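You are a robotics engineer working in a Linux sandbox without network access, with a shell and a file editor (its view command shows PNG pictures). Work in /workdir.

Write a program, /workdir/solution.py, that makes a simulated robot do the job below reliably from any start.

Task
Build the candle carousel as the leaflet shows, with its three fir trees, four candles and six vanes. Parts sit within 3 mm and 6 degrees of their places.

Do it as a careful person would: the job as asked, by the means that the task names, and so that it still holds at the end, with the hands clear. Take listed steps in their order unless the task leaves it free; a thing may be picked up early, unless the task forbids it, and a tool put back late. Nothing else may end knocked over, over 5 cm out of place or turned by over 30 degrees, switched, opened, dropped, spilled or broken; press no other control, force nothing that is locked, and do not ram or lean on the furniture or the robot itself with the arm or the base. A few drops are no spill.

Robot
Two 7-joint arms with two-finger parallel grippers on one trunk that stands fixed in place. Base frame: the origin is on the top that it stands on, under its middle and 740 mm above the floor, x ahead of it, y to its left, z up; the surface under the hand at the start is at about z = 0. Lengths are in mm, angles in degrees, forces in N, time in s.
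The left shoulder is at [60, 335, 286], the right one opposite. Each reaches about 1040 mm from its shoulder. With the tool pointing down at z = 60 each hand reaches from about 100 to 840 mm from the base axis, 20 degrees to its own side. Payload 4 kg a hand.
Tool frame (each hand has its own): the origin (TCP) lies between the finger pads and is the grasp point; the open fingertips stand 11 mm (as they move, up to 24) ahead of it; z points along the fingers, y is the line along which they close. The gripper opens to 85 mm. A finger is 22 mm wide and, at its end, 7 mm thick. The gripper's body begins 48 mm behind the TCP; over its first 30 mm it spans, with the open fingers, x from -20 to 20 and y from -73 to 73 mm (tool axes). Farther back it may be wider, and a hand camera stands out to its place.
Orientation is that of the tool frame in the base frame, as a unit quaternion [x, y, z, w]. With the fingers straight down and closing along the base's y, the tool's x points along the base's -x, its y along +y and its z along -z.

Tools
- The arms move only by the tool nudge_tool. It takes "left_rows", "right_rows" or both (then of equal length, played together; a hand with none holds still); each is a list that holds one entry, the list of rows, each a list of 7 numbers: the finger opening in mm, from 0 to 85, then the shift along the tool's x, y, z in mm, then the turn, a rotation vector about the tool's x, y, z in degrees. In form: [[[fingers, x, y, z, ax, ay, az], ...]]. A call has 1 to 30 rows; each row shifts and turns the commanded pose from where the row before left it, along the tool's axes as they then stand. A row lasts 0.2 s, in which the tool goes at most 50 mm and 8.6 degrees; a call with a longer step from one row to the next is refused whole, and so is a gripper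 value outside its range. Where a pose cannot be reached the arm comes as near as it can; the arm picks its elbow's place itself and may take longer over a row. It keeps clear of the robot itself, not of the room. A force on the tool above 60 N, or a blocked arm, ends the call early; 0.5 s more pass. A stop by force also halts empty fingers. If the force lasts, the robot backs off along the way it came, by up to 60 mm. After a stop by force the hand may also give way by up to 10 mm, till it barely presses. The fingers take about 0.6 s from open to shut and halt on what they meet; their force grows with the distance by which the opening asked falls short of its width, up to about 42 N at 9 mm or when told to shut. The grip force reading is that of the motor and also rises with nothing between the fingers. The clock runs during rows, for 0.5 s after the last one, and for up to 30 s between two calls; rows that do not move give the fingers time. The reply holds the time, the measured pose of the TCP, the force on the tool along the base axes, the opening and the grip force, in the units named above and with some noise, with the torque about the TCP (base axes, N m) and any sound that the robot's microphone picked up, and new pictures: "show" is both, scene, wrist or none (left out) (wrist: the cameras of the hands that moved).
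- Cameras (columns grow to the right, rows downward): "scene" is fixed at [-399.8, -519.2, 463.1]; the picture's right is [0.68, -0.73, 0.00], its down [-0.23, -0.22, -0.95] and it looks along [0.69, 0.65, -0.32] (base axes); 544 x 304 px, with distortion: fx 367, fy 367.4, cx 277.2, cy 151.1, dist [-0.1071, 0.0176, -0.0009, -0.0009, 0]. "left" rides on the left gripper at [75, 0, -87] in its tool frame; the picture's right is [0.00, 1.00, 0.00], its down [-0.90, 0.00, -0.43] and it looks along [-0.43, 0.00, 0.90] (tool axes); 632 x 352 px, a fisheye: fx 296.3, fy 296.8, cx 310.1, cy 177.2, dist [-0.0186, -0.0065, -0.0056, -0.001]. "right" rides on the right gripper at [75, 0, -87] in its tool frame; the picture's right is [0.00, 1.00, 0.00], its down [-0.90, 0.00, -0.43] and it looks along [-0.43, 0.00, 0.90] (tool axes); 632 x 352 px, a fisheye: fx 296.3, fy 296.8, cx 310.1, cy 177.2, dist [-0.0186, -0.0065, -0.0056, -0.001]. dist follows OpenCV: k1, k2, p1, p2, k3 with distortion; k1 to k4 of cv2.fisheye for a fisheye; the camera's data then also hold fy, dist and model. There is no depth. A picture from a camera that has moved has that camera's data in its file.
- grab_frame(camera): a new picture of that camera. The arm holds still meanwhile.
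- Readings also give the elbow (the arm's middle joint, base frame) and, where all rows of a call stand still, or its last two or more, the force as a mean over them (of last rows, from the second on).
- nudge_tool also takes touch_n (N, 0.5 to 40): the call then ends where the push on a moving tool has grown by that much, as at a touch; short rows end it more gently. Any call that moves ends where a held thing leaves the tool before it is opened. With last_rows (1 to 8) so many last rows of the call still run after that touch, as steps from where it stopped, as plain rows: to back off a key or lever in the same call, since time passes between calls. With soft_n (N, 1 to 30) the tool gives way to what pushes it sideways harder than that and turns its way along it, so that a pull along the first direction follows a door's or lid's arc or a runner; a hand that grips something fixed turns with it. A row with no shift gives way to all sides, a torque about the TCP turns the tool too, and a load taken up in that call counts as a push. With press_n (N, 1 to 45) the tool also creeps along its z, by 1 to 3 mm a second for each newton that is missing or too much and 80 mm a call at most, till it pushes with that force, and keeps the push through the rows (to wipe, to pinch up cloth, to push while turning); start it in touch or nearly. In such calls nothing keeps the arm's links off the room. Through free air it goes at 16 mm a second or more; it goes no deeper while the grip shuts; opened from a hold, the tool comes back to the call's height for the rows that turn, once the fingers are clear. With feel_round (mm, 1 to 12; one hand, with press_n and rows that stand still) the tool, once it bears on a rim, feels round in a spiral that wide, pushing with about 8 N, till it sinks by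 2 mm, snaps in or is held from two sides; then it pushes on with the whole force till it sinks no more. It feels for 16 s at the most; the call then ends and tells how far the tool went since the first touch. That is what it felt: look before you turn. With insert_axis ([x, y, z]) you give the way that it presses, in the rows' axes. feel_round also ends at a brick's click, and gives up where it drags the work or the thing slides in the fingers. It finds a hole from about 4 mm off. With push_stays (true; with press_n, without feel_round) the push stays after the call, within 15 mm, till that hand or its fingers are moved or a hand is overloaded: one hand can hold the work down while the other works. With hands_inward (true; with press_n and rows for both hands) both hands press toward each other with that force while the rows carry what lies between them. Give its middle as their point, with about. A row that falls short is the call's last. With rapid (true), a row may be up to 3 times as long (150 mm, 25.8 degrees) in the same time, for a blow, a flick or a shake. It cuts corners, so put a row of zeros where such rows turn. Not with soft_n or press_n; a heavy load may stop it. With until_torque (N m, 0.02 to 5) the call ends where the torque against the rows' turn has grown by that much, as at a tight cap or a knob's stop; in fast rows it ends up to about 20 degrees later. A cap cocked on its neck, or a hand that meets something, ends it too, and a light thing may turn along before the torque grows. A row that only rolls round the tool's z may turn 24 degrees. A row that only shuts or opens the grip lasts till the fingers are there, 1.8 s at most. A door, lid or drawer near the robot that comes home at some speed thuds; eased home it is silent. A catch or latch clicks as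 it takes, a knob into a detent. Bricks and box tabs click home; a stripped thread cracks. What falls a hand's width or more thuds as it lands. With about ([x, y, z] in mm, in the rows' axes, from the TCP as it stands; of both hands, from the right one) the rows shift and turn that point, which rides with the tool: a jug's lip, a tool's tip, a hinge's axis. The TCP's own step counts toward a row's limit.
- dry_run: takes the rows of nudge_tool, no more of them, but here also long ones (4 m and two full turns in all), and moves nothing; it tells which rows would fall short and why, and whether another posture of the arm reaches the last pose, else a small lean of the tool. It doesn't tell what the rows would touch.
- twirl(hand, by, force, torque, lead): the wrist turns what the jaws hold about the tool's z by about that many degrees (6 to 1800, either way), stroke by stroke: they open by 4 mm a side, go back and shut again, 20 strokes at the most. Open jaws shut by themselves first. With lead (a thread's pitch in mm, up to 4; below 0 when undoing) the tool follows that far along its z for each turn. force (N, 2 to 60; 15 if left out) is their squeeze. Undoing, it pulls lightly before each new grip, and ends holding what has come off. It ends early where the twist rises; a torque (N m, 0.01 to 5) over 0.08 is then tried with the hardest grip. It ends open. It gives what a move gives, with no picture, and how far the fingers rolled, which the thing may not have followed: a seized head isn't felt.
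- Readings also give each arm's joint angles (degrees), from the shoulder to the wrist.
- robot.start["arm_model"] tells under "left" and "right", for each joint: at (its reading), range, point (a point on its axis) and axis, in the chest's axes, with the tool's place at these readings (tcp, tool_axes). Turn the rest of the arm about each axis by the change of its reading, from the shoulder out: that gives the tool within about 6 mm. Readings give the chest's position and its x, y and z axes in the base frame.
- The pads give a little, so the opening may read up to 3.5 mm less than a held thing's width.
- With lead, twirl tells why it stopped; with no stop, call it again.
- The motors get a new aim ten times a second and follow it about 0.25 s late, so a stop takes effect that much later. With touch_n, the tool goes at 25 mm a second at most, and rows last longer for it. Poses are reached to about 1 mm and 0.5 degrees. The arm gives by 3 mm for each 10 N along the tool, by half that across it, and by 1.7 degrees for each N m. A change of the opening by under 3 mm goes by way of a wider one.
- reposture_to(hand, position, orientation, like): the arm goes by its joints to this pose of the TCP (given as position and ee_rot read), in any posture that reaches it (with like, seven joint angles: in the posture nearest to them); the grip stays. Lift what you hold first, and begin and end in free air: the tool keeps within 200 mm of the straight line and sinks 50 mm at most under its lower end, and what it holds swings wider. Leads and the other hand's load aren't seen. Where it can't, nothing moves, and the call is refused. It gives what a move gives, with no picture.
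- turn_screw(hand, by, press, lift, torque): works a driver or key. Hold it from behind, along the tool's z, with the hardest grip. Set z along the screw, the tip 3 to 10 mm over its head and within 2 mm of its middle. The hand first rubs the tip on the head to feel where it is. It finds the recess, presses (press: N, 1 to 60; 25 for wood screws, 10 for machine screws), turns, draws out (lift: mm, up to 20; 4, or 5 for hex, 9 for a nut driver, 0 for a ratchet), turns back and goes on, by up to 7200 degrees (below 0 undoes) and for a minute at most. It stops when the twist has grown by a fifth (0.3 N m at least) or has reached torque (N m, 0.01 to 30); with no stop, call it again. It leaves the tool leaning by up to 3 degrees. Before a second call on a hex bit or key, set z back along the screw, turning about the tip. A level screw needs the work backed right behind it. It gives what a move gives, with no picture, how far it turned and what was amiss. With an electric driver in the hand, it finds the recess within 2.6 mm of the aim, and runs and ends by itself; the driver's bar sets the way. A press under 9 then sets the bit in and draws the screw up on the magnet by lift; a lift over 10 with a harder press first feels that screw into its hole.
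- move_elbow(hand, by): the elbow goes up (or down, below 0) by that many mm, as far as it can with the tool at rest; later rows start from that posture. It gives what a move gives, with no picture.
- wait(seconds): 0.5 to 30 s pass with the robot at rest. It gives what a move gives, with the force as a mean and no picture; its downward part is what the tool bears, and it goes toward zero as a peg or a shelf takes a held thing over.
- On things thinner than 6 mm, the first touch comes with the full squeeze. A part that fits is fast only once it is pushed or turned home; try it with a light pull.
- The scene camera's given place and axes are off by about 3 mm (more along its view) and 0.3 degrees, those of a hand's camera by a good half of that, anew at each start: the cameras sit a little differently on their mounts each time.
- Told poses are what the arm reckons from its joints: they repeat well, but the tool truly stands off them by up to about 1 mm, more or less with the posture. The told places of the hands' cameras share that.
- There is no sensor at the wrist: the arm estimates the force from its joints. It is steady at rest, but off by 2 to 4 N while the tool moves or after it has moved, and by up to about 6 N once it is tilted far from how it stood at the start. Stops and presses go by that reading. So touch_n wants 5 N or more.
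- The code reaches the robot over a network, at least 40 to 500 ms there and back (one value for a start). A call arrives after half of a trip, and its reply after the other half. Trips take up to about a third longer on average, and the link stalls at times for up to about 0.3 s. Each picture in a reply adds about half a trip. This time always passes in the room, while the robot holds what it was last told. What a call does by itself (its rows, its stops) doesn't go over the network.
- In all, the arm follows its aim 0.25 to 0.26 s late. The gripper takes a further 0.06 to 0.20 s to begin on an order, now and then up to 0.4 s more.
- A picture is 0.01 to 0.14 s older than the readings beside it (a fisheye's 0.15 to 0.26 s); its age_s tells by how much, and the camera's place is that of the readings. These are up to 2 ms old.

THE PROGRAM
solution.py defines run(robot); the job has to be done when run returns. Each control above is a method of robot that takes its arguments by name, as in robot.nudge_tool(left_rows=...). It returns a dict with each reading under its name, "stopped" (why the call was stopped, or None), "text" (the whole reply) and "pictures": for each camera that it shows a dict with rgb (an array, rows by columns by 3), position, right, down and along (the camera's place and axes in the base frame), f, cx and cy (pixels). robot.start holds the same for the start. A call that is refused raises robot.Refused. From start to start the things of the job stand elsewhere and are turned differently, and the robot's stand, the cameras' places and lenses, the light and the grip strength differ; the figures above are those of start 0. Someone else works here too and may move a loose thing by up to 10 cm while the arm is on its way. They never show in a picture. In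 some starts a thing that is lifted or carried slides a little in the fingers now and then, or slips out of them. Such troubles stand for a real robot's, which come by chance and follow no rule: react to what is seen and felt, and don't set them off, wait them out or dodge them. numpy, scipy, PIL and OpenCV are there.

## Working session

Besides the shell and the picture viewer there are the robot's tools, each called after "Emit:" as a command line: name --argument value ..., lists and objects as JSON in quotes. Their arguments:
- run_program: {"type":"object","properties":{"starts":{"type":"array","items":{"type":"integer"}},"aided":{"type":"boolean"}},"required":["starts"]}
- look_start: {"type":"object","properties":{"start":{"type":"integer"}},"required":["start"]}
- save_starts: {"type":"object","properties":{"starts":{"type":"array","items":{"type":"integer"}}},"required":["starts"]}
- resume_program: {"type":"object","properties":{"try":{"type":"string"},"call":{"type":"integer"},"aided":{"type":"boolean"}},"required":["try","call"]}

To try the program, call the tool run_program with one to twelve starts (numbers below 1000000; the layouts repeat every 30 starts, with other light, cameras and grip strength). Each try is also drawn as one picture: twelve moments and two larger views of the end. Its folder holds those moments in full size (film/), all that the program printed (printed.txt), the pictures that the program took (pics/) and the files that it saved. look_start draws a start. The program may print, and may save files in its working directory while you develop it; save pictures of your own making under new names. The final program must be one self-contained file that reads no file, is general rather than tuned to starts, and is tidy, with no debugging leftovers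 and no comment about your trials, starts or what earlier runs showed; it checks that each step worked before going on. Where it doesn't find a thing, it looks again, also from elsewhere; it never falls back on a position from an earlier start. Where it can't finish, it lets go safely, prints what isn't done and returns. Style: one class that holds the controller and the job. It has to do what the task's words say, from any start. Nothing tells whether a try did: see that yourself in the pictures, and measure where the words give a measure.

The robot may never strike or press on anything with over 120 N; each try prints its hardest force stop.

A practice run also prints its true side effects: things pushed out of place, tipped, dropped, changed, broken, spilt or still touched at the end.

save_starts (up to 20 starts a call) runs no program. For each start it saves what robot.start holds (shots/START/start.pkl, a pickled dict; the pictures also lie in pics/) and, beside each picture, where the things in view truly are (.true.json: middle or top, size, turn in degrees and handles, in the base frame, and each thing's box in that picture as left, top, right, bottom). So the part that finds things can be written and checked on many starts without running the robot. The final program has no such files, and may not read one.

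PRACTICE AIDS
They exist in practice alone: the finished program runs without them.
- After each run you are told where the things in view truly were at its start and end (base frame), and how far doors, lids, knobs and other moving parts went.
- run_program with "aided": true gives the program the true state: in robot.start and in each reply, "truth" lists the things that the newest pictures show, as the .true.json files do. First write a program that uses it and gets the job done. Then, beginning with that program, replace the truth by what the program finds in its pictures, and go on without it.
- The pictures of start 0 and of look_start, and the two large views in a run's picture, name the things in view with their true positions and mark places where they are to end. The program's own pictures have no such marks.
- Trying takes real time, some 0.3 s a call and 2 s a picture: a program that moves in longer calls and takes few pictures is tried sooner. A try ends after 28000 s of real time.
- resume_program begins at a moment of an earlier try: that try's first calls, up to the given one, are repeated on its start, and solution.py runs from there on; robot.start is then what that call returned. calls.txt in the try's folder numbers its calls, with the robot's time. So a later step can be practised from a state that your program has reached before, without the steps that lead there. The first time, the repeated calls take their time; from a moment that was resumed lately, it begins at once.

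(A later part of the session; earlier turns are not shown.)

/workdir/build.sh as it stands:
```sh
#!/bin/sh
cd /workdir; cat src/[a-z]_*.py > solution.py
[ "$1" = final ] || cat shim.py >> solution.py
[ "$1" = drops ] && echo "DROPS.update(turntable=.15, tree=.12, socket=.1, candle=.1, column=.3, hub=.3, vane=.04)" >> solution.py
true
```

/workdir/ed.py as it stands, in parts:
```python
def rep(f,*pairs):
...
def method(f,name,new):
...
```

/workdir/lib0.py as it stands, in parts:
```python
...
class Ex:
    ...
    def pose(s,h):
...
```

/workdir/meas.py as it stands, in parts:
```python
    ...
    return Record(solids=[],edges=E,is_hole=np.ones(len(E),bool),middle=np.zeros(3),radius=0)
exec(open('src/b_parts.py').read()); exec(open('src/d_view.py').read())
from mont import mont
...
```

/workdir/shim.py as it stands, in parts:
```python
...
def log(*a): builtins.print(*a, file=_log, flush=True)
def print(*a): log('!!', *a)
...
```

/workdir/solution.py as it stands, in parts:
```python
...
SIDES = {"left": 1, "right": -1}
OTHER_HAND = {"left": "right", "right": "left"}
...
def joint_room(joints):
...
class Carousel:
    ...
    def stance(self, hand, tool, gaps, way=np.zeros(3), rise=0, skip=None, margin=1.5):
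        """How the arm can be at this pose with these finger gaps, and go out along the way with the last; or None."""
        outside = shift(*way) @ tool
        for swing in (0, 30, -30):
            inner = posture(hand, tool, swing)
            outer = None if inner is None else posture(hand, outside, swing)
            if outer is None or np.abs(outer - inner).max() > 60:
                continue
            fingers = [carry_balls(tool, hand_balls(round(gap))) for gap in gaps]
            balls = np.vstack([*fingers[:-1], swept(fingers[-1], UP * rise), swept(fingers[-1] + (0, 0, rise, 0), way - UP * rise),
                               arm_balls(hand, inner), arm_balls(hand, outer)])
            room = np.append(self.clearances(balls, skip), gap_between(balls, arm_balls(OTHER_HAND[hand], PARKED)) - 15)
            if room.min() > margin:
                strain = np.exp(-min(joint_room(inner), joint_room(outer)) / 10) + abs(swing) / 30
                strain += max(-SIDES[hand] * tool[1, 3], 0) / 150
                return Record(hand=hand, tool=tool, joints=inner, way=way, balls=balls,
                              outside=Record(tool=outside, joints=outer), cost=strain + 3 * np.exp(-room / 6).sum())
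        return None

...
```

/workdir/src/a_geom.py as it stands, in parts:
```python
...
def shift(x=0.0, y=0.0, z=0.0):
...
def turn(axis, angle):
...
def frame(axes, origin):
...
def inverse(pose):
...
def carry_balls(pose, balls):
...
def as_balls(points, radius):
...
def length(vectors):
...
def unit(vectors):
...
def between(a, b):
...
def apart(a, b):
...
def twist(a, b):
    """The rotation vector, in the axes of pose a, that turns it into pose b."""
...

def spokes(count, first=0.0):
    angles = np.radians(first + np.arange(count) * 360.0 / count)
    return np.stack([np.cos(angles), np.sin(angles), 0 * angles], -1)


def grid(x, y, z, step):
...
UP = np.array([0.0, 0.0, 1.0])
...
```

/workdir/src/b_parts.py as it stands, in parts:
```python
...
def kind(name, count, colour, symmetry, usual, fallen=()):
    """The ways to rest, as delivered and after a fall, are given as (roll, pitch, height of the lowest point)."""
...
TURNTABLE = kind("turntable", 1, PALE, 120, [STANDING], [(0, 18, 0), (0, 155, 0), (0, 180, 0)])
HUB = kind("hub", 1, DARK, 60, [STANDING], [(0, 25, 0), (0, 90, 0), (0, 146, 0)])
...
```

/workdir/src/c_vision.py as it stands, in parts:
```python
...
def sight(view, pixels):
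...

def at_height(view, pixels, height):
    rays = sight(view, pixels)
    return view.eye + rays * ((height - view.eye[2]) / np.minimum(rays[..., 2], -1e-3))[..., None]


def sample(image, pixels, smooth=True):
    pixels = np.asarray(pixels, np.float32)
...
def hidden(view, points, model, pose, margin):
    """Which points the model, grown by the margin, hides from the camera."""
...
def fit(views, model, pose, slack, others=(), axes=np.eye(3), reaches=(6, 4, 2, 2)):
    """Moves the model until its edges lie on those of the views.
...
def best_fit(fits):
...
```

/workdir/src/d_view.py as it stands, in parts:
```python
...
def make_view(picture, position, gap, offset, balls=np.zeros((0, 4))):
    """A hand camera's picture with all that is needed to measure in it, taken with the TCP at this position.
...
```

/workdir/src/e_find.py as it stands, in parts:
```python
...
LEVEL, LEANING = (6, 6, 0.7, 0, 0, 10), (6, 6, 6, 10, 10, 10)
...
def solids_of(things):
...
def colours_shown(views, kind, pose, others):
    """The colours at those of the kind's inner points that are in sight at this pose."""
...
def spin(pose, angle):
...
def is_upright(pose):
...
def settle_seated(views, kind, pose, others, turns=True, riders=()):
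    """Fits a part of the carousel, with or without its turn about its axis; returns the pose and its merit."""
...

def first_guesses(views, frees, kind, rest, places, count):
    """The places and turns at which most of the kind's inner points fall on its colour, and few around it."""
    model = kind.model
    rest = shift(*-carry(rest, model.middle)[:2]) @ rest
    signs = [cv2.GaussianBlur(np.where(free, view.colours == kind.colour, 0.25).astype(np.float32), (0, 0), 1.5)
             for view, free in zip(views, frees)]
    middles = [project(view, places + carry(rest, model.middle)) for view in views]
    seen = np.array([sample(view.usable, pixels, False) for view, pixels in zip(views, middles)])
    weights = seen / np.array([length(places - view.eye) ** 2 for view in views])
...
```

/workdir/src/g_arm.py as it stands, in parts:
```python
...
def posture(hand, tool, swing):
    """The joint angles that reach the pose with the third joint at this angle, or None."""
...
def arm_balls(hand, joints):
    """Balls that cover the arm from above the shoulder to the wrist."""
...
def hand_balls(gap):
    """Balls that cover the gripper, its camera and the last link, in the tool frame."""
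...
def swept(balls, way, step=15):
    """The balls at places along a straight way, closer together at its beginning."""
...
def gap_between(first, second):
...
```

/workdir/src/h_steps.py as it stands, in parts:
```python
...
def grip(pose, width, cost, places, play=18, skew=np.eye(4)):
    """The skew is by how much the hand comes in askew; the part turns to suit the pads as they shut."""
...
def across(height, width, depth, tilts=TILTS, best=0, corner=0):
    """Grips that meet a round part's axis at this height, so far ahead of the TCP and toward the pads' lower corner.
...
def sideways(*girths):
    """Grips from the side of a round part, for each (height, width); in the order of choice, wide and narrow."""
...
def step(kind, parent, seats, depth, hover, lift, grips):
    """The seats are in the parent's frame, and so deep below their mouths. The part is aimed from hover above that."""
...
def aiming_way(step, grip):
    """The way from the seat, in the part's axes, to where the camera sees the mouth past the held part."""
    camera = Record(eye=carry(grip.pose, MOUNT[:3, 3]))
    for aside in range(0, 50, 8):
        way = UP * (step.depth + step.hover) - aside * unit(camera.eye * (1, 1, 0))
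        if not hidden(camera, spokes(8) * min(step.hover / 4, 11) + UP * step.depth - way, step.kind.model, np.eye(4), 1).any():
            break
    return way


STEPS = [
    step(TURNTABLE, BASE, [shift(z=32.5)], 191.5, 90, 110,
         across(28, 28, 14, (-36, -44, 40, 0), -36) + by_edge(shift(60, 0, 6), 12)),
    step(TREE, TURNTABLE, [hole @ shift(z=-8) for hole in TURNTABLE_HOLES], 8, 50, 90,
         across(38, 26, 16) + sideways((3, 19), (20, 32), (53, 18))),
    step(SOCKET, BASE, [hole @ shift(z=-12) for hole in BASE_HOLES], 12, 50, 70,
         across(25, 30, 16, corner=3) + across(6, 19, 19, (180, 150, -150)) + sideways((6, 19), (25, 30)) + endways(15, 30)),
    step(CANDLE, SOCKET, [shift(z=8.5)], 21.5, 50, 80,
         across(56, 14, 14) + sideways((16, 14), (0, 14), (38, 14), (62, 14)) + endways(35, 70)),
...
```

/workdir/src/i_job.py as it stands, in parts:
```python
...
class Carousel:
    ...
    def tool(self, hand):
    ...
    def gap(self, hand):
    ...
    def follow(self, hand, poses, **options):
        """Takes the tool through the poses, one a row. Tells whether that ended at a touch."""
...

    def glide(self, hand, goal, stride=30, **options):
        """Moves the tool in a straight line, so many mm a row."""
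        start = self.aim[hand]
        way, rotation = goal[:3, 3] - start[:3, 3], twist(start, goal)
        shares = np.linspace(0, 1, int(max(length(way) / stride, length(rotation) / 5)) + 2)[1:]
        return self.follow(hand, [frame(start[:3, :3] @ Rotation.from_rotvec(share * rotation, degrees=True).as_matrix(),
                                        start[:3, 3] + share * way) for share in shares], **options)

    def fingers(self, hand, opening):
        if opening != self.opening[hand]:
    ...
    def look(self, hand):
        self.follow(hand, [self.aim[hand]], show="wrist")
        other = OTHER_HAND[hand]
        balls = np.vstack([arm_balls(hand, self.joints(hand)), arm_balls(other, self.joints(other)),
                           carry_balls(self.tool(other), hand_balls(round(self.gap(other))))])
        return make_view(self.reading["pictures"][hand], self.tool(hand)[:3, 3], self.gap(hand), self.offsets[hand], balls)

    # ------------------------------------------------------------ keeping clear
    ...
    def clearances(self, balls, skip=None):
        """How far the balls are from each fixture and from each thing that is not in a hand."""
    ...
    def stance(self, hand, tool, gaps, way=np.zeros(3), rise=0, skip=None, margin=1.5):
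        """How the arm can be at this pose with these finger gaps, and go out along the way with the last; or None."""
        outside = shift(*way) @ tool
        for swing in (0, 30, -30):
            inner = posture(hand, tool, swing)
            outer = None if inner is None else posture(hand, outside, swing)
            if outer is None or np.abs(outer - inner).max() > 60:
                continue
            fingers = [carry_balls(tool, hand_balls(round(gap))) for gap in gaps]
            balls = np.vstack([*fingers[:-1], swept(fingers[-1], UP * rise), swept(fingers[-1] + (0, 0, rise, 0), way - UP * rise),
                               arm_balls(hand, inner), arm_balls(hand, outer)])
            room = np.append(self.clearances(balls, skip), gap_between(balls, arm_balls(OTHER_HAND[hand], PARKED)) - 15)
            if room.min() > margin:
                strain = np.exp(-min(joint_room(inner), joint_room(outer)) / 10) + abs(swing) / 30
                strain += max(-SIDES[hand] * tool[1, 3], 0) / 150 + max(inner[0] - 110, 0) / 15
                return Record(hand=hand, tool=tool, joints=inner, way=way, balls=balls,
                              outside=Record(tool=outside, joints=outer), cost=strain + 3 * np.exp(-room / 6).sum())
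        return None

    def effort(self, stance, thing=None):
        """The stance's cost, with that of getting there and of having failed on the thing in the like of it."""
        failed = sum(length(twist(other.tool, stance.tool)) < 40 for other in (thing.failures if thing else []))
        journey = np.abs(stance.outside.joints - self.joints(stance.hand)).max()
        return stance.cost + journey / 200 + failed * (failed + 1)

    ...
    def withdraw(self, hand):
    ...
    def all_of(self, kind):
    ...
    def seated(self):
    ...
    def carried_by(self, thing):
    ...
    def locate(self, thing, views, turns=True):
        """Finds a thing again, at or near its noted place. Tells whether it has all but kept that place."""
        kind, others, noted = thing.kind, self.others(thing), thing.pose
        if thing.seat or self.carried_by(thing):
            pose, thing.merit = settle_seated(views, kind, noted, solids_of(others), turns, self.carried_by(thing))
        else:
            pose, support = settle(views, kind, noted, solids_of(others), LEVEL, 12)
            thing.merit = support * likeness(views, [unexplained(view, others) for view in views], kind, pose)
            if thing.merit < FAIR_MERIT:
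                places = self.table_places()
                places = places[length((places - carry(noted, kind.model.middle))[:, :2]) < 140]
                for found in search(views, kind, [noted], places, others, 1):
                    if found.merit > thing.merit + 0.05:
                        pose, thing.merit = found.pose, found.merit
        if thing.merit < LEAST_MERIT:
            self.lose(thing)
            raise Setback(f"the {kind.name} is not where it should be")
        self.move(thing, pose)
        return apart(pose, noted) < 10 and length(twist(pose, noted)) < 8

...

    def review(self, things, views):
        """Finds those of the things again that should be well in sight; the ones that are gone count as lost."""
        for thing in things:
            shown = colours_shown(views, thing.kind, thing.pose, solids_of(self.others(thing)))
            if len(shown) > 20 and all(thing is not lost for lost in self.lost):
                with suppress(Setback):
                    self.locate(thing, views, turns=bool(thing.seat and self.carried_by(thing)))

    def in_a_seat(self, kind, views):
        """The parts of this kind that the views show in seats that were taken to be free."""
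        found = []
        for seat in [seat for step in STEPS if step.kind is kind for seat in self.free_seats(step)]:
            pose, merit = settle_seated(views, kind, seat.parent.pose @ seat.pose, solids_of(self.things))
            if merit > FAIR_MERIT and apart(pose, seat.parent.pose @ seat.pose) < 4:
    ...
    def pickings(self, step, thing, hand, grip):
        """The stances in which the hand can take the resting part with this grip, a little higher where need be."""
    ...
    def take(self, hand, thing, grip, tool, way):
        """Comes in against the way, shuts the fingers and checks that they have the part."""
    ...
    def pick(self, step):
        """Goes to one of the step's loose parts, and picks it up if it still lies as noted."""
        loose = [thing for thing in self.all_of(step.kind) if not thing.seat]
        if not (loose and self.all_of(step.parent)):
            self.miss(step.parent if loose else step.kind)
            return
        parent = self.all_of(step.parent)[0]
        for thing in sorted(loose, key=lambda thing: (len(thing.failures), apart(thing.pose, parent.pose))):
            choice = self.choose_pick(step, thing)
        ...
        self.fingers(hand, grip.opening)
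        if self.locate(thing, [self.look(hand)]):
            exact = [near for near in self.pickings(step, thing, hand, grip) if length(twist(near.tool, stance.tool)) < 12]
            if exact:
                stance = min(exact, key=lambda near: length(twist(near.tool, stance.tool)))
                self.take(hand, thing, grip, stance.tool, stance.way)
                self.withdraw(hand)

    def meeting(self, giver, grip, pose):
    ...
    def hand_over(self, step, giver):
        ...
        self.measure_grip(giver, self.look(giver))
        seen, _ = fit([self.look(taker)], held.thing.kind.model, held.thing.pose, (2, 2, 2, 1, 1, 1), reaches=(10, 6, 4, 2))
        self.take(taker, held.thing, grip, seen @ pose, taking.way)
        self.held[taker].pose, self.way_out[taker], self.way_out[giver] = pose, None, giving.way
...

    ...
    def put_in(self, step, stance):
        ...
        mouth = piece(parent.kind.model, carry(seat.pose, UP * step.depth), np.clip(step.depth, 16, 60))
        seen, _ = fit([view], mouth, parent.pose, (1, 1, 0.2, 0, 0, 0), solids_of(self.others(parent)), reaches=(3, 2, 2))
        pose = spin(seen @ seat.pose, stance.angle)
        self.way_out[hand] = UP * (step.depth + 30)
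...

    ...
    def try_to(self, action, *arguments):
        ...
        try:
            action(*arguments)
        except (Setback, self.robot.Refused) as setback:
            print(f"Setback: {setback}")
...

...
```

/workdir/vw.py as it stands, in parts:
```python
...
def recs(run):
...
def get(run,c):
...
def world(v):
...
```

```bash
cd /workdir && python3 - <<'E'
from ed import *
method('i','review','''
    def review(self, things, views):
        """Finds those of the things again that should be well in sight. A part that leans is no longer in its seat."""
        for thing in things:
            others = solids_of(self.others(thing))
            if len(colours_shown(views, thing.kind, thing.pose, others)) < 35 or any(thing is t for t in self.lost):
                continue
            with suppress(Setback):
                self.locate(thing, views, turns=bool(thing.seat and self.carried_by(thing)))
                if thing.seat and thing.merit < 0.5:
                    thing.pose = with_lean(views, thing.kind, thing.pose, others)
                    thing.seat = thing.seat if is_upright(thing.pose) else None
''')
rep('e','''def first_guesses(''','''def with_lean(views, kind, pose, others):
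    """The pose, leaning if the pictures bear that out far better."""
    _, upright = fit(views, kind.model, pose, (2, 2, 2, 2, 2, 3), others)
    starts = [spin(pose, angle) @ turn("x", 20) @ turn("z", -angle) for angle in range(0, 360, 60)]
    leaning, support = best_fit(fit(views, kind.model, start, LEANING, others, reaches=(8, 6, 4, 2, 2))
                                for start in starts)
    return leaning if support > upright + 0.22 else pose


def first_guesses(''')
rep('h','''        if not hidden(camera, spokes(8) * min(step.hover / 4, 11) + UP * step.depth - way, step.kind.model, np.eye(4), 1).any():
''','''        if not hidden(camera, mouth - way, step.kind.model, np.eye(4), 1).any():
''','''    for aside in range(0, 50, 8):
''','''    mouth = spokes(8) * min(step.hover / 4, 11) + UP * step.depth
    for aside in range(0, 50, 8):
''','''across(6, 19, 19, (180, 150, -150)) + sideways(''','''across(6, 19, 19, (180, 150, -150))
         + sideways(''')
method('i','glide','''
    def glide(self, hand, goal, stride=30, **options):
        """Moves the tool in a straight line, so many mm a row."""
        start = self.aim[hand]
        way, rotation = goal[:3, 3] - start[:3, 3], twist(start, goal)
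        shares = np.linspace(0, 1, int(max(length(way) / stride, length(rotation) / 5)) + 2)[1:, None]
        axes = start[:3, :3] @ Rotation.from_rotvec(shares * rotation, degrees=True).as_matrix()
        return self.follow(hand, list(map(frame, axes, start[:3, 3] + shares * way)), **options)
''')
rep('i','''        return make_view(self.reading["pictures"][hand], self.tool(hand)[:3, 3], self.gap(hand), self.offsets[hand], balls)
''','''        picture = self.reading["pictures"][hand]
        return make_view(picture, self.tool(hand)[:3, 3], self.gap(hand), self.offsets[hand], balls)
''','''            fingers = [carry_balls(tool, hand_balls(round(gap))) for gap in gaps]
            balls = np.vstack([*fingers[:-1], swept(fingers[-1], UP * rise), swept(fingers[-1] + (0, 0, rise, 0), way - UP * rise),
''','''            *staying, leaving = (carry_balls(tool, hand_balls(round(gap))) for gap in gaps)
            balls = np.vstack([*staying, swept(leaving, UP * rise), swept(leaving + (0, 0, rise, 0), way - UP * rise),
''','''        if self.locate(thing, [self.look(hand)]):
            exact = [near for near in self.pickings(step, thing, hand, grip) if length(twist(near.tool, stance.tool)) < 12]
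            if exact:
                stance = min(exact, key=lambda near: length(twist(near.tool, stance.tool)))
                self.take(hand, thing, grip, stance.tool, stance.way)
                self.withdraw(hand)
''','''        stances = self.pickings(step, thing, hand, grip) if self.locate(thing, [self.look(hand)]) else []
        exact = min(stances, key=lambda near: turned_by(near.tool, stance.tool), default=None)
        if exact and turned_by(exact.tool, stance.tool) < 12:
            self.take(hand, thing, grip, exact.tool, exact.way)
            self.withdraw(hand)
''','sum(length(twist(other.tool, stance.tool)) < 40','sum(turned_by(other.tool, stance.tool) < 40',
'length(twist(pose, noted)) < 8','turned_by(pose, noted) < 8',
'''        seen, _ = fit([self.look(taker)], held.thing.kind.model, held.thing.pose, (2, 2, 2, 1, 1, 1), reaches=(10, 6, 4, 2))
''','''        seen, _ = fit([self.look(taker)], step.kind.model, held.thing.pose, (2, 2, 2, 1, 1, 1), reaches=(10, 6, 4, 2))
''','''        seen, _ = fit([view], mouth, parent.pose, (1, 1, 0.2, 0, 0, 0), solids_of(self.others(parent)), reaches=(3, 2, 2))
''','''        others = solids_of(self.others(parent))
        seen, _ = fit([view], mouth, parent.pose, (1, 1, 0.2, 0, 0, 0), others, reaches=(3, 2, 2))
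''','except (Setback, self.robot.Refused) as setback:','except (Setback, self.robot.Refused, ValueError) as setback:')
rep('a','''def spokes(''','''def turned_by(a, b):
    return length(twist(a, b))


def spokes(''')
method('i','meeting','''
    def meeting_poses(self, model, left, right):
        """Poses for a part that has the two hands at these poses on it, each with a cost; the cheapest come first.

        It is best low over free table, with the hands leaning apart alike.
        """
        sideward = unit(right[:3, 2] - left[:3, 2])
        facing_each_other = left[:3, 2] @ right[:3, 2] < -0.99
        ahead = unit(np.cross(left[:3, 2] + right[:3, 2] - 0.1 * left[:3, 0] * facing_each_other, sideward))
        level = inverse(frame(np.array([ahead, sideward, np.cross(ahead, sideward)]).T, model.middle))
        places, turns = [], []
        for spot in grid((200, 480), (-300, 420), (0, 0), 70):
            crowding = np.exp(-np.maximum(self.clearances(as_balls([spot], 60))[1:], -20) / 25).sum()
            places += [(crowding + height / 80, shift(*spot + UP * height)) for height in (90, 150, 230, 340)]
        for yaw, lean, roll in product((0, 35, -35), (0, 30, -30), (0, 40, -40, 90, -90, 180)):
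            awkwardness = (abs(yaw) + 2 * abs(lean) + min(2 * abs(roll), 120)) / 90
            turns.append((awkwardness, turn("z", yaw) @ turn("x", lean) @ turn("y", roll) @ level))
        poses = [(first + second, place @ rotation) for (first, place), (second, rotation) in product(places, turns)]
        return sorted(poses, key=lambda pair: pair[0])

    def meeting(self, giver, grip, pose):
        """Stances for both hands in which the taker gets this grip, at this pose on the part; or None."""
        held, taker = self.held[giver], OTHER_HAND[giver]
        model, best, least = held.thing.kind.model, None, np.inf
        for cost, part in self.meeting_poses(model, **{giver: held.pose, taker: pose}):
            if cost + 0.3 > least:
                break
            tools = {giver: part @ held.pose, taker: part @ pose}
            if any(posture(hand, tool, 0) is None for hand, tool in tools.items()):
                continue
            giving = self.stance(giver, tools[giver], [held.width + 16], -60 * tools[giver][:3, 2], margin=15)
            taking = giving and self.stance(taker, tools[taker], [grip.opening], -60 * tools[taker][:3, 2], margin=15)
            if not taking:
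                continue
            cost += self.effort(giving, held.thing) + self.effort(taking)
            if (cost < least and gap_between(giving.balls, taking.balls) > 1
                    and gap_between(arm_balls(giver, giving.joints), arm_balls(taker, taking.joints)) > 30
                    and self.clearances(carry_balls(part, model.balls)).min() > 20):
                best, least = (giving, taking), cost
        return best
''')
E
awk 'length>120{print FILENAME":"FNR": "$0}' src/*.py
cat > t35.py <<'E'
from vw import *
import warnings; warnings.simplefilter('ignore')
for a in sys.argv[1:]:
    run,_,l=a.partition('@');cs=[c for c in recs(run) if c<=int(l or 9999)][-4:];V=[get(run,c) for c in cs];T=V[-1].things;s=a+' '
    for t in T:
        if t.seat:
            O=solids_of([o for o in T if o is not t]);k=t.kind
            p,m=settle_seated(V,k,t.pose,O,False);c=colours_shown(V,k,t.pose,O)
            if m<.55 and len(c)>=35: s+=' | %s m%.2f n%d tilt %.0f'%(k.name,m,len(c),between(with_lean(V,k,p,O)[:3,2],UP))
    print(s,flush=True)
E
grep -A22 "^SEEK hub" runs/014_start55/log.txt | grep look; python3 t35.py 014:55 014:55@381 014:53@351 014:46 014:53 014:56 014:57 013:41 013:42 013:47 013:48 013:49 013:51 012:43 012:44 012:45
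```

```text
  c370 look r
  c377 look l
  c384 look r
014:55  | candle m0.48 n60 tilt 0 | tree m0.37 n66 tilt 29 | vane m0.55 n85 tilt 0
014:55@381  | candle m0.38 n57 tilt 0 | tree m0.32 n51 tilt 0
014:53@351  | candle m0.44 n76 tilt 0 | tree m0.08 n104 tilt 0 | socket m0.47 n57 tilt 0
014:46  | candle m0.44 n41 tilt 0 | tree m0.48 n53 tilt 0 | hub m0.52 n78 tilt 0
014:53 
014:56 
014:57 
013:41  | vane m0.45 n78 tilt 0 | vane m0.45 n87 tilt 0
013:42 
013:47  | tree m0.51 n37 tilt 0
013:48 
013:49  | vane m0.54 n64 tilt 0 | vane m0.52 n64 tilt 0
013:51  | tree m0.48 n36 tilt 0
012:43  | turntable m0.52 n43 tilt 0 | candle m0.46 n53 tilt 0 | candle m0.35 n56 tilt 0 | tree m0.53 n76 tilt 0 | tree m0.51 n47 tilt 0 | vane m0.40 n42 tilt 0 | vane m0.40 n93 tilt 0 | vane m0.53 n76 tilt 0 | vane m0.55 n72 tilt 0
012:44  | candle m0.44 n43 tilt 0 | vane m0.45 n91 tilt 0 | vane m0.51 n78 tilt 0 | vane m0.52 n87 tilt 0 | vane m0.51 n69 tilt 0
012:45 
```

```bash
cd /workdir && grep -A32 "^SEEK hub" runs/014_start55/log.txt | grep look | tail -2; cat > t36.py <<'E'
from vw import *
import warnings; warnings.simplefilter('ignore')
for a in sys.argv[1:]:
    run,_,l=a.partition('@');cs=[c for c in recs(run) if c<=int(l or 9999)][-4:];V=[get(run,c) for c in cs];w=world(V[-1]);w.lost=[]
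    for st in STEPS:
        for t in w.all_of(st.kind):
            t.merit=9
            if t.seat: t.seat=min([Record(parent=p,pose=s) for p in w.all_of(st.parent) for s in st.seats],key=lambda s:apart(s.parent.pose@s.pose,t.pose))
    S=w.seated();old=[t.pose for t in S];w.review(S,V)
    print(a,len(S),len(w.seated()),[t.kind.name for t in w.lost],'least %.2f %s'%min((t.merit,t.kind.name) for t in S),[(t.kind.name,round(turned_by(t.pose,o))) for t,o in zip(S,old) if t.kind in(HUB,TURNTABLE)],flush=True)
E
python3 t36.py 014:55 014:55@390 014:53@351 014:59@390 014:46 014:56 014:57 013:41 013:42 013:47 013:48 013:49 013:51 012:43 012:44 012:45
```

```text
  c384 look r
  c387 look r
014:55 20 19 [] least 0.37 tree [('turntable', 7), ('hub', 2)]
014:55@390 13 13 [] least 0.52 tree [('turntable', 7)]
014:53@351 13 12 ['tree'] least 0.06 tree [('turntable', 7)]
014:59@390 13 10 ['tree', 'socket', 'candle'] least 0.08 tree [('turntable', 5)]
014:46 20 20 [] least 0.44 candle [('turntable', 5), ('hub', 0)]
014:56 20 20 [] least 0.39 vane [('turntable', 6), ('hub', 3)]
014:57 20 20 [] least 0.50 vane [('turntable', 5), ('hub', 3)]
013:41 20 20 [] least 0.30 vane [('turntable', 6), ('hub', 5)]
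013:42 20 20 [] least 0.43 vane [('turntable', 7), ('hub', 4)]
013:47 20 20 [] least 0.40 vane [('turntable', 6), ('hub', 3)]
013:48 20 20 [] least 0.61 candle [('turntable', 6), ('hub', 0)]
013:49 20 20 [] least 0.23 vane [('turntable', 6), ('hub', 3)]
013:51 20 20 [] least 0.36 vane [('turntable', 5), ('hub', 3)]
012:43 20 20 [] least 0.35 candle [('turntable', 5), ('hub', 4)]
012:44 20 20 [] least 0.34 vane [('turntable', 7), ('hub', 4)]
012:45 20 20 [] least 0.38 vane [('turntable', 5), ('hub', 3)]
```

```bash
cd /workdir && python3 - <<'E'
from ed import *
method('i','review','''
    def matches(self, thing, views):
        """For each of the thing's inner points that should be in sight: whether the view has its colour there."""
        return colours_shown(views, thing.kind, thing.pose, solids_of(self.others(thing))) == thing.kind.colour

    def review(self, things, views):
        """Finds those of the things again that should be well in sight. A part that leans is no longer in its seat."""
        for thing in things:
            if len(self.matches(thing, views)) < 35 or any(thing is lost for lost in self.lost):
                continue
            riders = np.concatenate([[True], *(self.matches(rider, views) for rider in self.carried_by(thing))])
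            with suppress(Setback):
                self.locate(thing, views, turns=riders.mean() < 0.5)
                if thing.seat and thing.merit < 0.6:
                    thing.pose = with_lean(views, thing.kind, thing.pose, solids_of(self.others(thing)))
                    thing.seat = thing.seat if is_upright(thing.pose) else None
''')
E
python3 - <<'E'
from vw import *
last=None
for c,r in recs('014:55').items():
    s=[(t['centre'],t.get('tilt')) for t in r['truth'] if 'tree' in t['name'] and t.get('tilt',0)>3 and t['centre'][2]<80]
    if s and s!=last: print(c,s);last=s
E
python3 t36.py 014:55 014:55@390 014:53@351 014:59@390 014:46 014:56 014:57 013:41 013:42 013:47 013:48 013:49 013:51 012:43 012:44 012:45
```

```text
370 [([345.0, 48.0, 71.0], 29)]
514 [([346.0, 48.0, 71.0], 29)]
780 [([346.0, 48.0, 71.0], 30)]
014:55 20 19 [] least 0.37 tree [('turntable', 0), ('hub', 0)]
014:55@390 13 12 [] least 0.42 tree [('turntable', 0)]
014:53@351 13 12 ['tree'] least 0.09 tree [('turntable', 0)]
014:59@390 13 10 ['tree', 'socket', 'candle'] least 0.08 tree [('turntable', 0)]
014:46 20 20 [] least 0.44 candle [('turntable', 0), ('hub', 0)]
014:56 20 20 [] least 0.60 vane [('turntable', 0), ('hub', 0)]
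014:57 20 20 [] least 0.60 vane [('turntable', 0), ('hub', 0)]
013:41 20 20 [] least 0.44 vane [('turntable', 0), ('hub', 0)]
013:42 20 20 [] least 0.60 tree [('turntable', 0), ('hub', 0)]
013:47 20 20 [] least 0.52 tree [('turntable', 0), ('hub', 0)]
013:48 20 20 [] least 0.59 tree [('turntable', 0), ('hub', 0)]
013:49 20 20 [] least 0.53 vane [('turntable', 0), ('hub', 0)]
013:51 20 20 [] least 0.61 tree [('turntable', 0), ('hub', 0)]
012:43 20 20 [] least 0.35 candle [('turntable', 0), ('hub', 0)]
012:44 20 20 [] least 0.44 candle [('turntable', 0), ('hub', 0)]
012:45 20 20 [] least 0.56 vane [('turntable', 0), ('hub', 0)]
```

```bash
cd /workdir && python3 st.py 014 013 | grep END | cut -c1-220; python3 - <<'E'
import glob,re,numpy as np
for n,par in (('tree','turntable'),('vane','hub')):
    D={};H={}
    for f in glob.glob('runs/01[34]*/log.txt'):
        k=0;cur=''
        for l in open(f):
            if re.match('PUT|PICK|SEEK|INSP',l): cur=l
            m=re.match(r' locate %s merit .* d \[.*?\] \[(.*?)\]'%par,l)
            if m and cur.startswith('PUT '+n): D.setdefault(k,[]).append(round(float(m[1].split()[2])))
            m=re.match(r' LOWERED %s height \S+ calls (\d+)'%n,l)
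            if m: H.setdefault(k,[]).append(int(m[1])//3);k+=1
    for k in D: print(n,k,D[k],H.get(k))
E
```

```text
  END 2532 s sim, 2210 s real, 1182 calls | in 19 meet 12 setd 0 ref 0 vane@819:-1.4/9 vane@1009:-1.4/9 vane@1154:-1.4/63
  END 1416 s sim, 1296 s real, 773 calls | in 19 meet 8 setd 0 ref 0 candle@317:-3.1/3 vane@471:-1.3/9 vane@537:1.4/9 vane@567:-0.8/9 vane@676:-1.4/9
  END 1435 s sim, 1318 s real, 742 calls | in 20 meet 10 setd 0 ref 0 vane@474:-0.3/9 vane@609:-0.1/9
  END 1575 s sim, 1341 s real, 751 calls | in 20 meet 8 setd 0 ref 0 vane@577:-0.8/9
  END 1582 s sim, 1442 s real, 815 calls | in 20 meet 12 setd 0 ref 0 vane@478:-1.1/9 vane@573:-0.4/9 vane@687:-0.6/9
  END 1604 s sim, 1489 s real, 837 calls | in 13 meet 14 setd 0 ref 0
  END 1713 s sim, 1641 s real, 849 calls | in 20 meet 14 setd 0 ref 0 vane@499:-0.7/9 vane@764:-0.8/9
  END 298 s sim, 548 s real, 135 calls | in 3 meet 0 setd 0 ref 0
  END 1935 s sim, 1775 s real, 926 calls | in 20 meet 10 setd 0 ref 0 vane@671:-0.5/9 vane@763:0.7/42 vane@902:-0.7/9
  END 2459 s sim, 2719 s real, 1024 calls | in 20 meet 13 setd 0 ref 0 vane@520:-1.2/33 vane@666:-1.6/9 vane@785:-2.2/9
  END 951 s sim, 1102 s real, 419 calls | in 12 meet 0 setd 0 ref 0
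  END 1495 s sim, 1503 s real, 805 calls | in 20 meet 11 setd 0 ref 2 vane@511:-0.4/9 vane@641:-1.5/9 vane@700:-0.7/9 vane@777:-0.1/9
  END 1822 s sim, 1689 s real, 878 calls | in 20 meet 12 setd 2 ref 0 tree@106:0.4/9 vane@807:-0.4/9
  END 1626 s sim, 1533 s real, 737 calls | in 19 meet 12 setd 0 ref 0 vane@481:-0.7/9 vane@611:0.0/9
  END 2772 s sim, 2602 s real, 1062 calls | in 13 meet 0 setd 0 ref 0
  END 2476 s sim, 2403 s real, 1080 calls | in 13 meet 0 setd 0 ref 0 candle@254:-4.4/14
tree 0 [0, 0, 0, 0, 0, 0, 0, 0, 0, 0, 0, 0, 0, 0, 0, 0] [1, 1, 1, 1, 1, 1, 1, 1, 3, 1, 1, 1, 1, 1, 1, 1]
tree 1 [-1, 0, -1, 0, 0, -1, 1, 0, 0, 1, 0, 0, 0, -1, -1, -1] [1, 1, 1, 1, 1, 1, 1, 1, 1, 1, 1, 1, 1, 1, 1, 1]
tree 2 [-1, 0, 0, 0, 0, -1, 2, 2, 0, 1, -1, 0, 0, 1, 2] [1, 1, 1, 1, 1, 1, 1, 1, 1, 1, 1, 1, 1, 1, 1]
vane 0 [0, 0, 0, 0, 0, 0, 0, 0, 0, 0, 0, 0, 0] [3, 1, 3, 1, 1, 3, 11, 3, 1, 1, 1]
vane 1 [0, -1, 0, -1, 1, 0, 0, 1, 0, 1, 1] [1, 3, 1, 3, 1, 3, 1, 3, 3, 3, 3]
vane 2 [-1, -2, 1, 0, 0, -1, 0, 0, 0, 0, -1] [1, 14, 1, 1, 1, 1, 3, 3, 1, 1, 1]
vane 3 [0, 0, 0, 0, 0, 0, 1, 0, 0, 0, 0] [3, 1, 1, 1, 1, 3, 1, 1, 1, 3, 3]
vane 4 [0, 0, 0, -1, -1, -1, 0, 0, -1, 0, 0] [1, 1, 3, 3, 3, 1, 3, 3, 1, 1, 3]
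vane 5 [0, 0, 0, 0, 1, 1, 0, 1, 1, 1, -1] [1, 3, 1, 21, 1, 1, 1, 1, 1, 1, 3]
```

```bash
cd /workdir && python3 - <<'E'
from ed import *
rep('i','''                strain = np.exp(-min(joint_room(inner), joint_room(outer)) / 10) + abs(swing) / 30
                strain += max(-SIDES[hand] * tool[1, 3], 0) / 150 + max(inner[0] - 110, 0) / 15
''','''                crossing, backward = max(-SIDES[hand] * tool[1, 3], 0) / 150, max(inner[0] - 110, 0) / 15
                strain = np.exp(-min(joint_room(inner), joint_room(outer)) / 10) + abs(swing) / 30
                strain += max(crossing, crossing ** 2) + backward
''')
s=open('src/d_view.py').read()
if '# -----' not in s: open('src/d_view.py','w').write('# ---------------------------------------------------------------- the hand cameras\n\n'+s.lstrip('\n'))
import glob
F=sorted(glob.glob('src/[a-z]_*.py'))
for f in F:
    s=open(f).read().strip('\n'); open(f,'w').write(s+('\n' if f==F[-1] else '\n\n\n'))
E
./build.sh final; cat > lint.py <<'E'
import ast,re,collections
s=open('solution.py').read();t=ast.parse(s)
words=collections.Counter([n.id for n in ast.walk(t) if isinstance(n,ast.Name) and isinstance(n.ctx,ast.Load)]+[n.attr for n in ast.walk(t) if isinstance(n,ast.Attribute) and isinstance(n.ctx,ast.Load)])
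for n in ast.walk(t):
    names=[n.name] if isinstance(n,(ast.FunctionDef,ast.ClassDef)) else [a.asname or a.name for a in n.names] if isinstance(n,(ast.Import,ast.ImportFrom)) else [n.id] if isinstance(n,ast.Name) and isinstance(n.ctx,ast.Store) else [n.attr] if isinstance(n,ast.Attribute) and isinstance(n.ctx,ast.Store) else []
    for x in names:
        if not words[x] and x!='_': print('unused',x,n.lineno)
    if isinstance(n,ast.FunctionDef):
        used={m.id for m in ast.walk(n) if isinstance(m,ast.Name) and isinstance(m.ctx,ast.Load)}
        for x in [a.arg for a in n.args.args]+[m.id for m in ast.walk(n) if isinstance(m,ast.Name) and isinstance(m.ctx,ast.Store)]:
            if x not in used and x!='_': print('unused local',n.name,x)
print(len(s.split('\n')),'lines; long:',[i+1 for i,l in enumerate(s.split('\n')) if len(l)>120 or l!=l.rstrip()])
E
python3 lint.py; ./build.sh; export OMP_NUM_THREADS=1; (python3 mock.py 29 & python3 mock.py 16; wait); grep '^!!\|END' /tmp/mock16/log.txt /tmp/mock29/log.txt
```

```text
unused at_height 292
unused run 1689
unused __init__ 963
1691 lines; long: []
/tmp/mock16/log.txt:!! The carousel is built.
/tmp/mock16/log.txt:END 955 s sim, 32 s real, 460 calls
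/tmp/mock29/log.txt:!! The carousel is built.
/tmp/mock29/log.txt:END 1009 s sim, 79 s real, 477 calls
```

```bash
cd /workdir && python3 - <<'E'
from ed import *
rep('c','''def at_height(view, pixels, height):
    rays = sight(view, pixels)
    return view.eye + rays * ((height - view.eye[2]) / np.minimum(rays[..., 2], -1e-3))[..., None]


''','')
E
./build.sh final; python3 lint.py; grep -n "sight(" src/*.py | grep -v in_sight
```

```text
unused sight 283
unused run 1684
unused __init__ 958
1686 lines; long: []
src/c_vision.py:16:def sight(view, pixels):
```

```bash
cd /workdir && python3 - <<'E'
import re
s=open('src/c_vision.py').read()
s=re.sub(r'def sight\(view, pixels\):.*?\n\n\n','',s,1,re.S);open('src/c_vision.py','w').write(s)
E
./build.sh final; python3 lint.py; ./build.sh; tail -3 solution.py
```

```text
unused run 1675
unused __init__ 949
1677 lines; long: []
    try: c.build()
    except BaseException: log('!!', traceback.format_exc()); raise
    finally: log('END %.0f s sim, %.0f s real, %d calls' % (c.reading['clock'], time.time() - c.t0, c.calls))<stdin>:3: DeprecationWarning: 'count' is passed as positional argument
```

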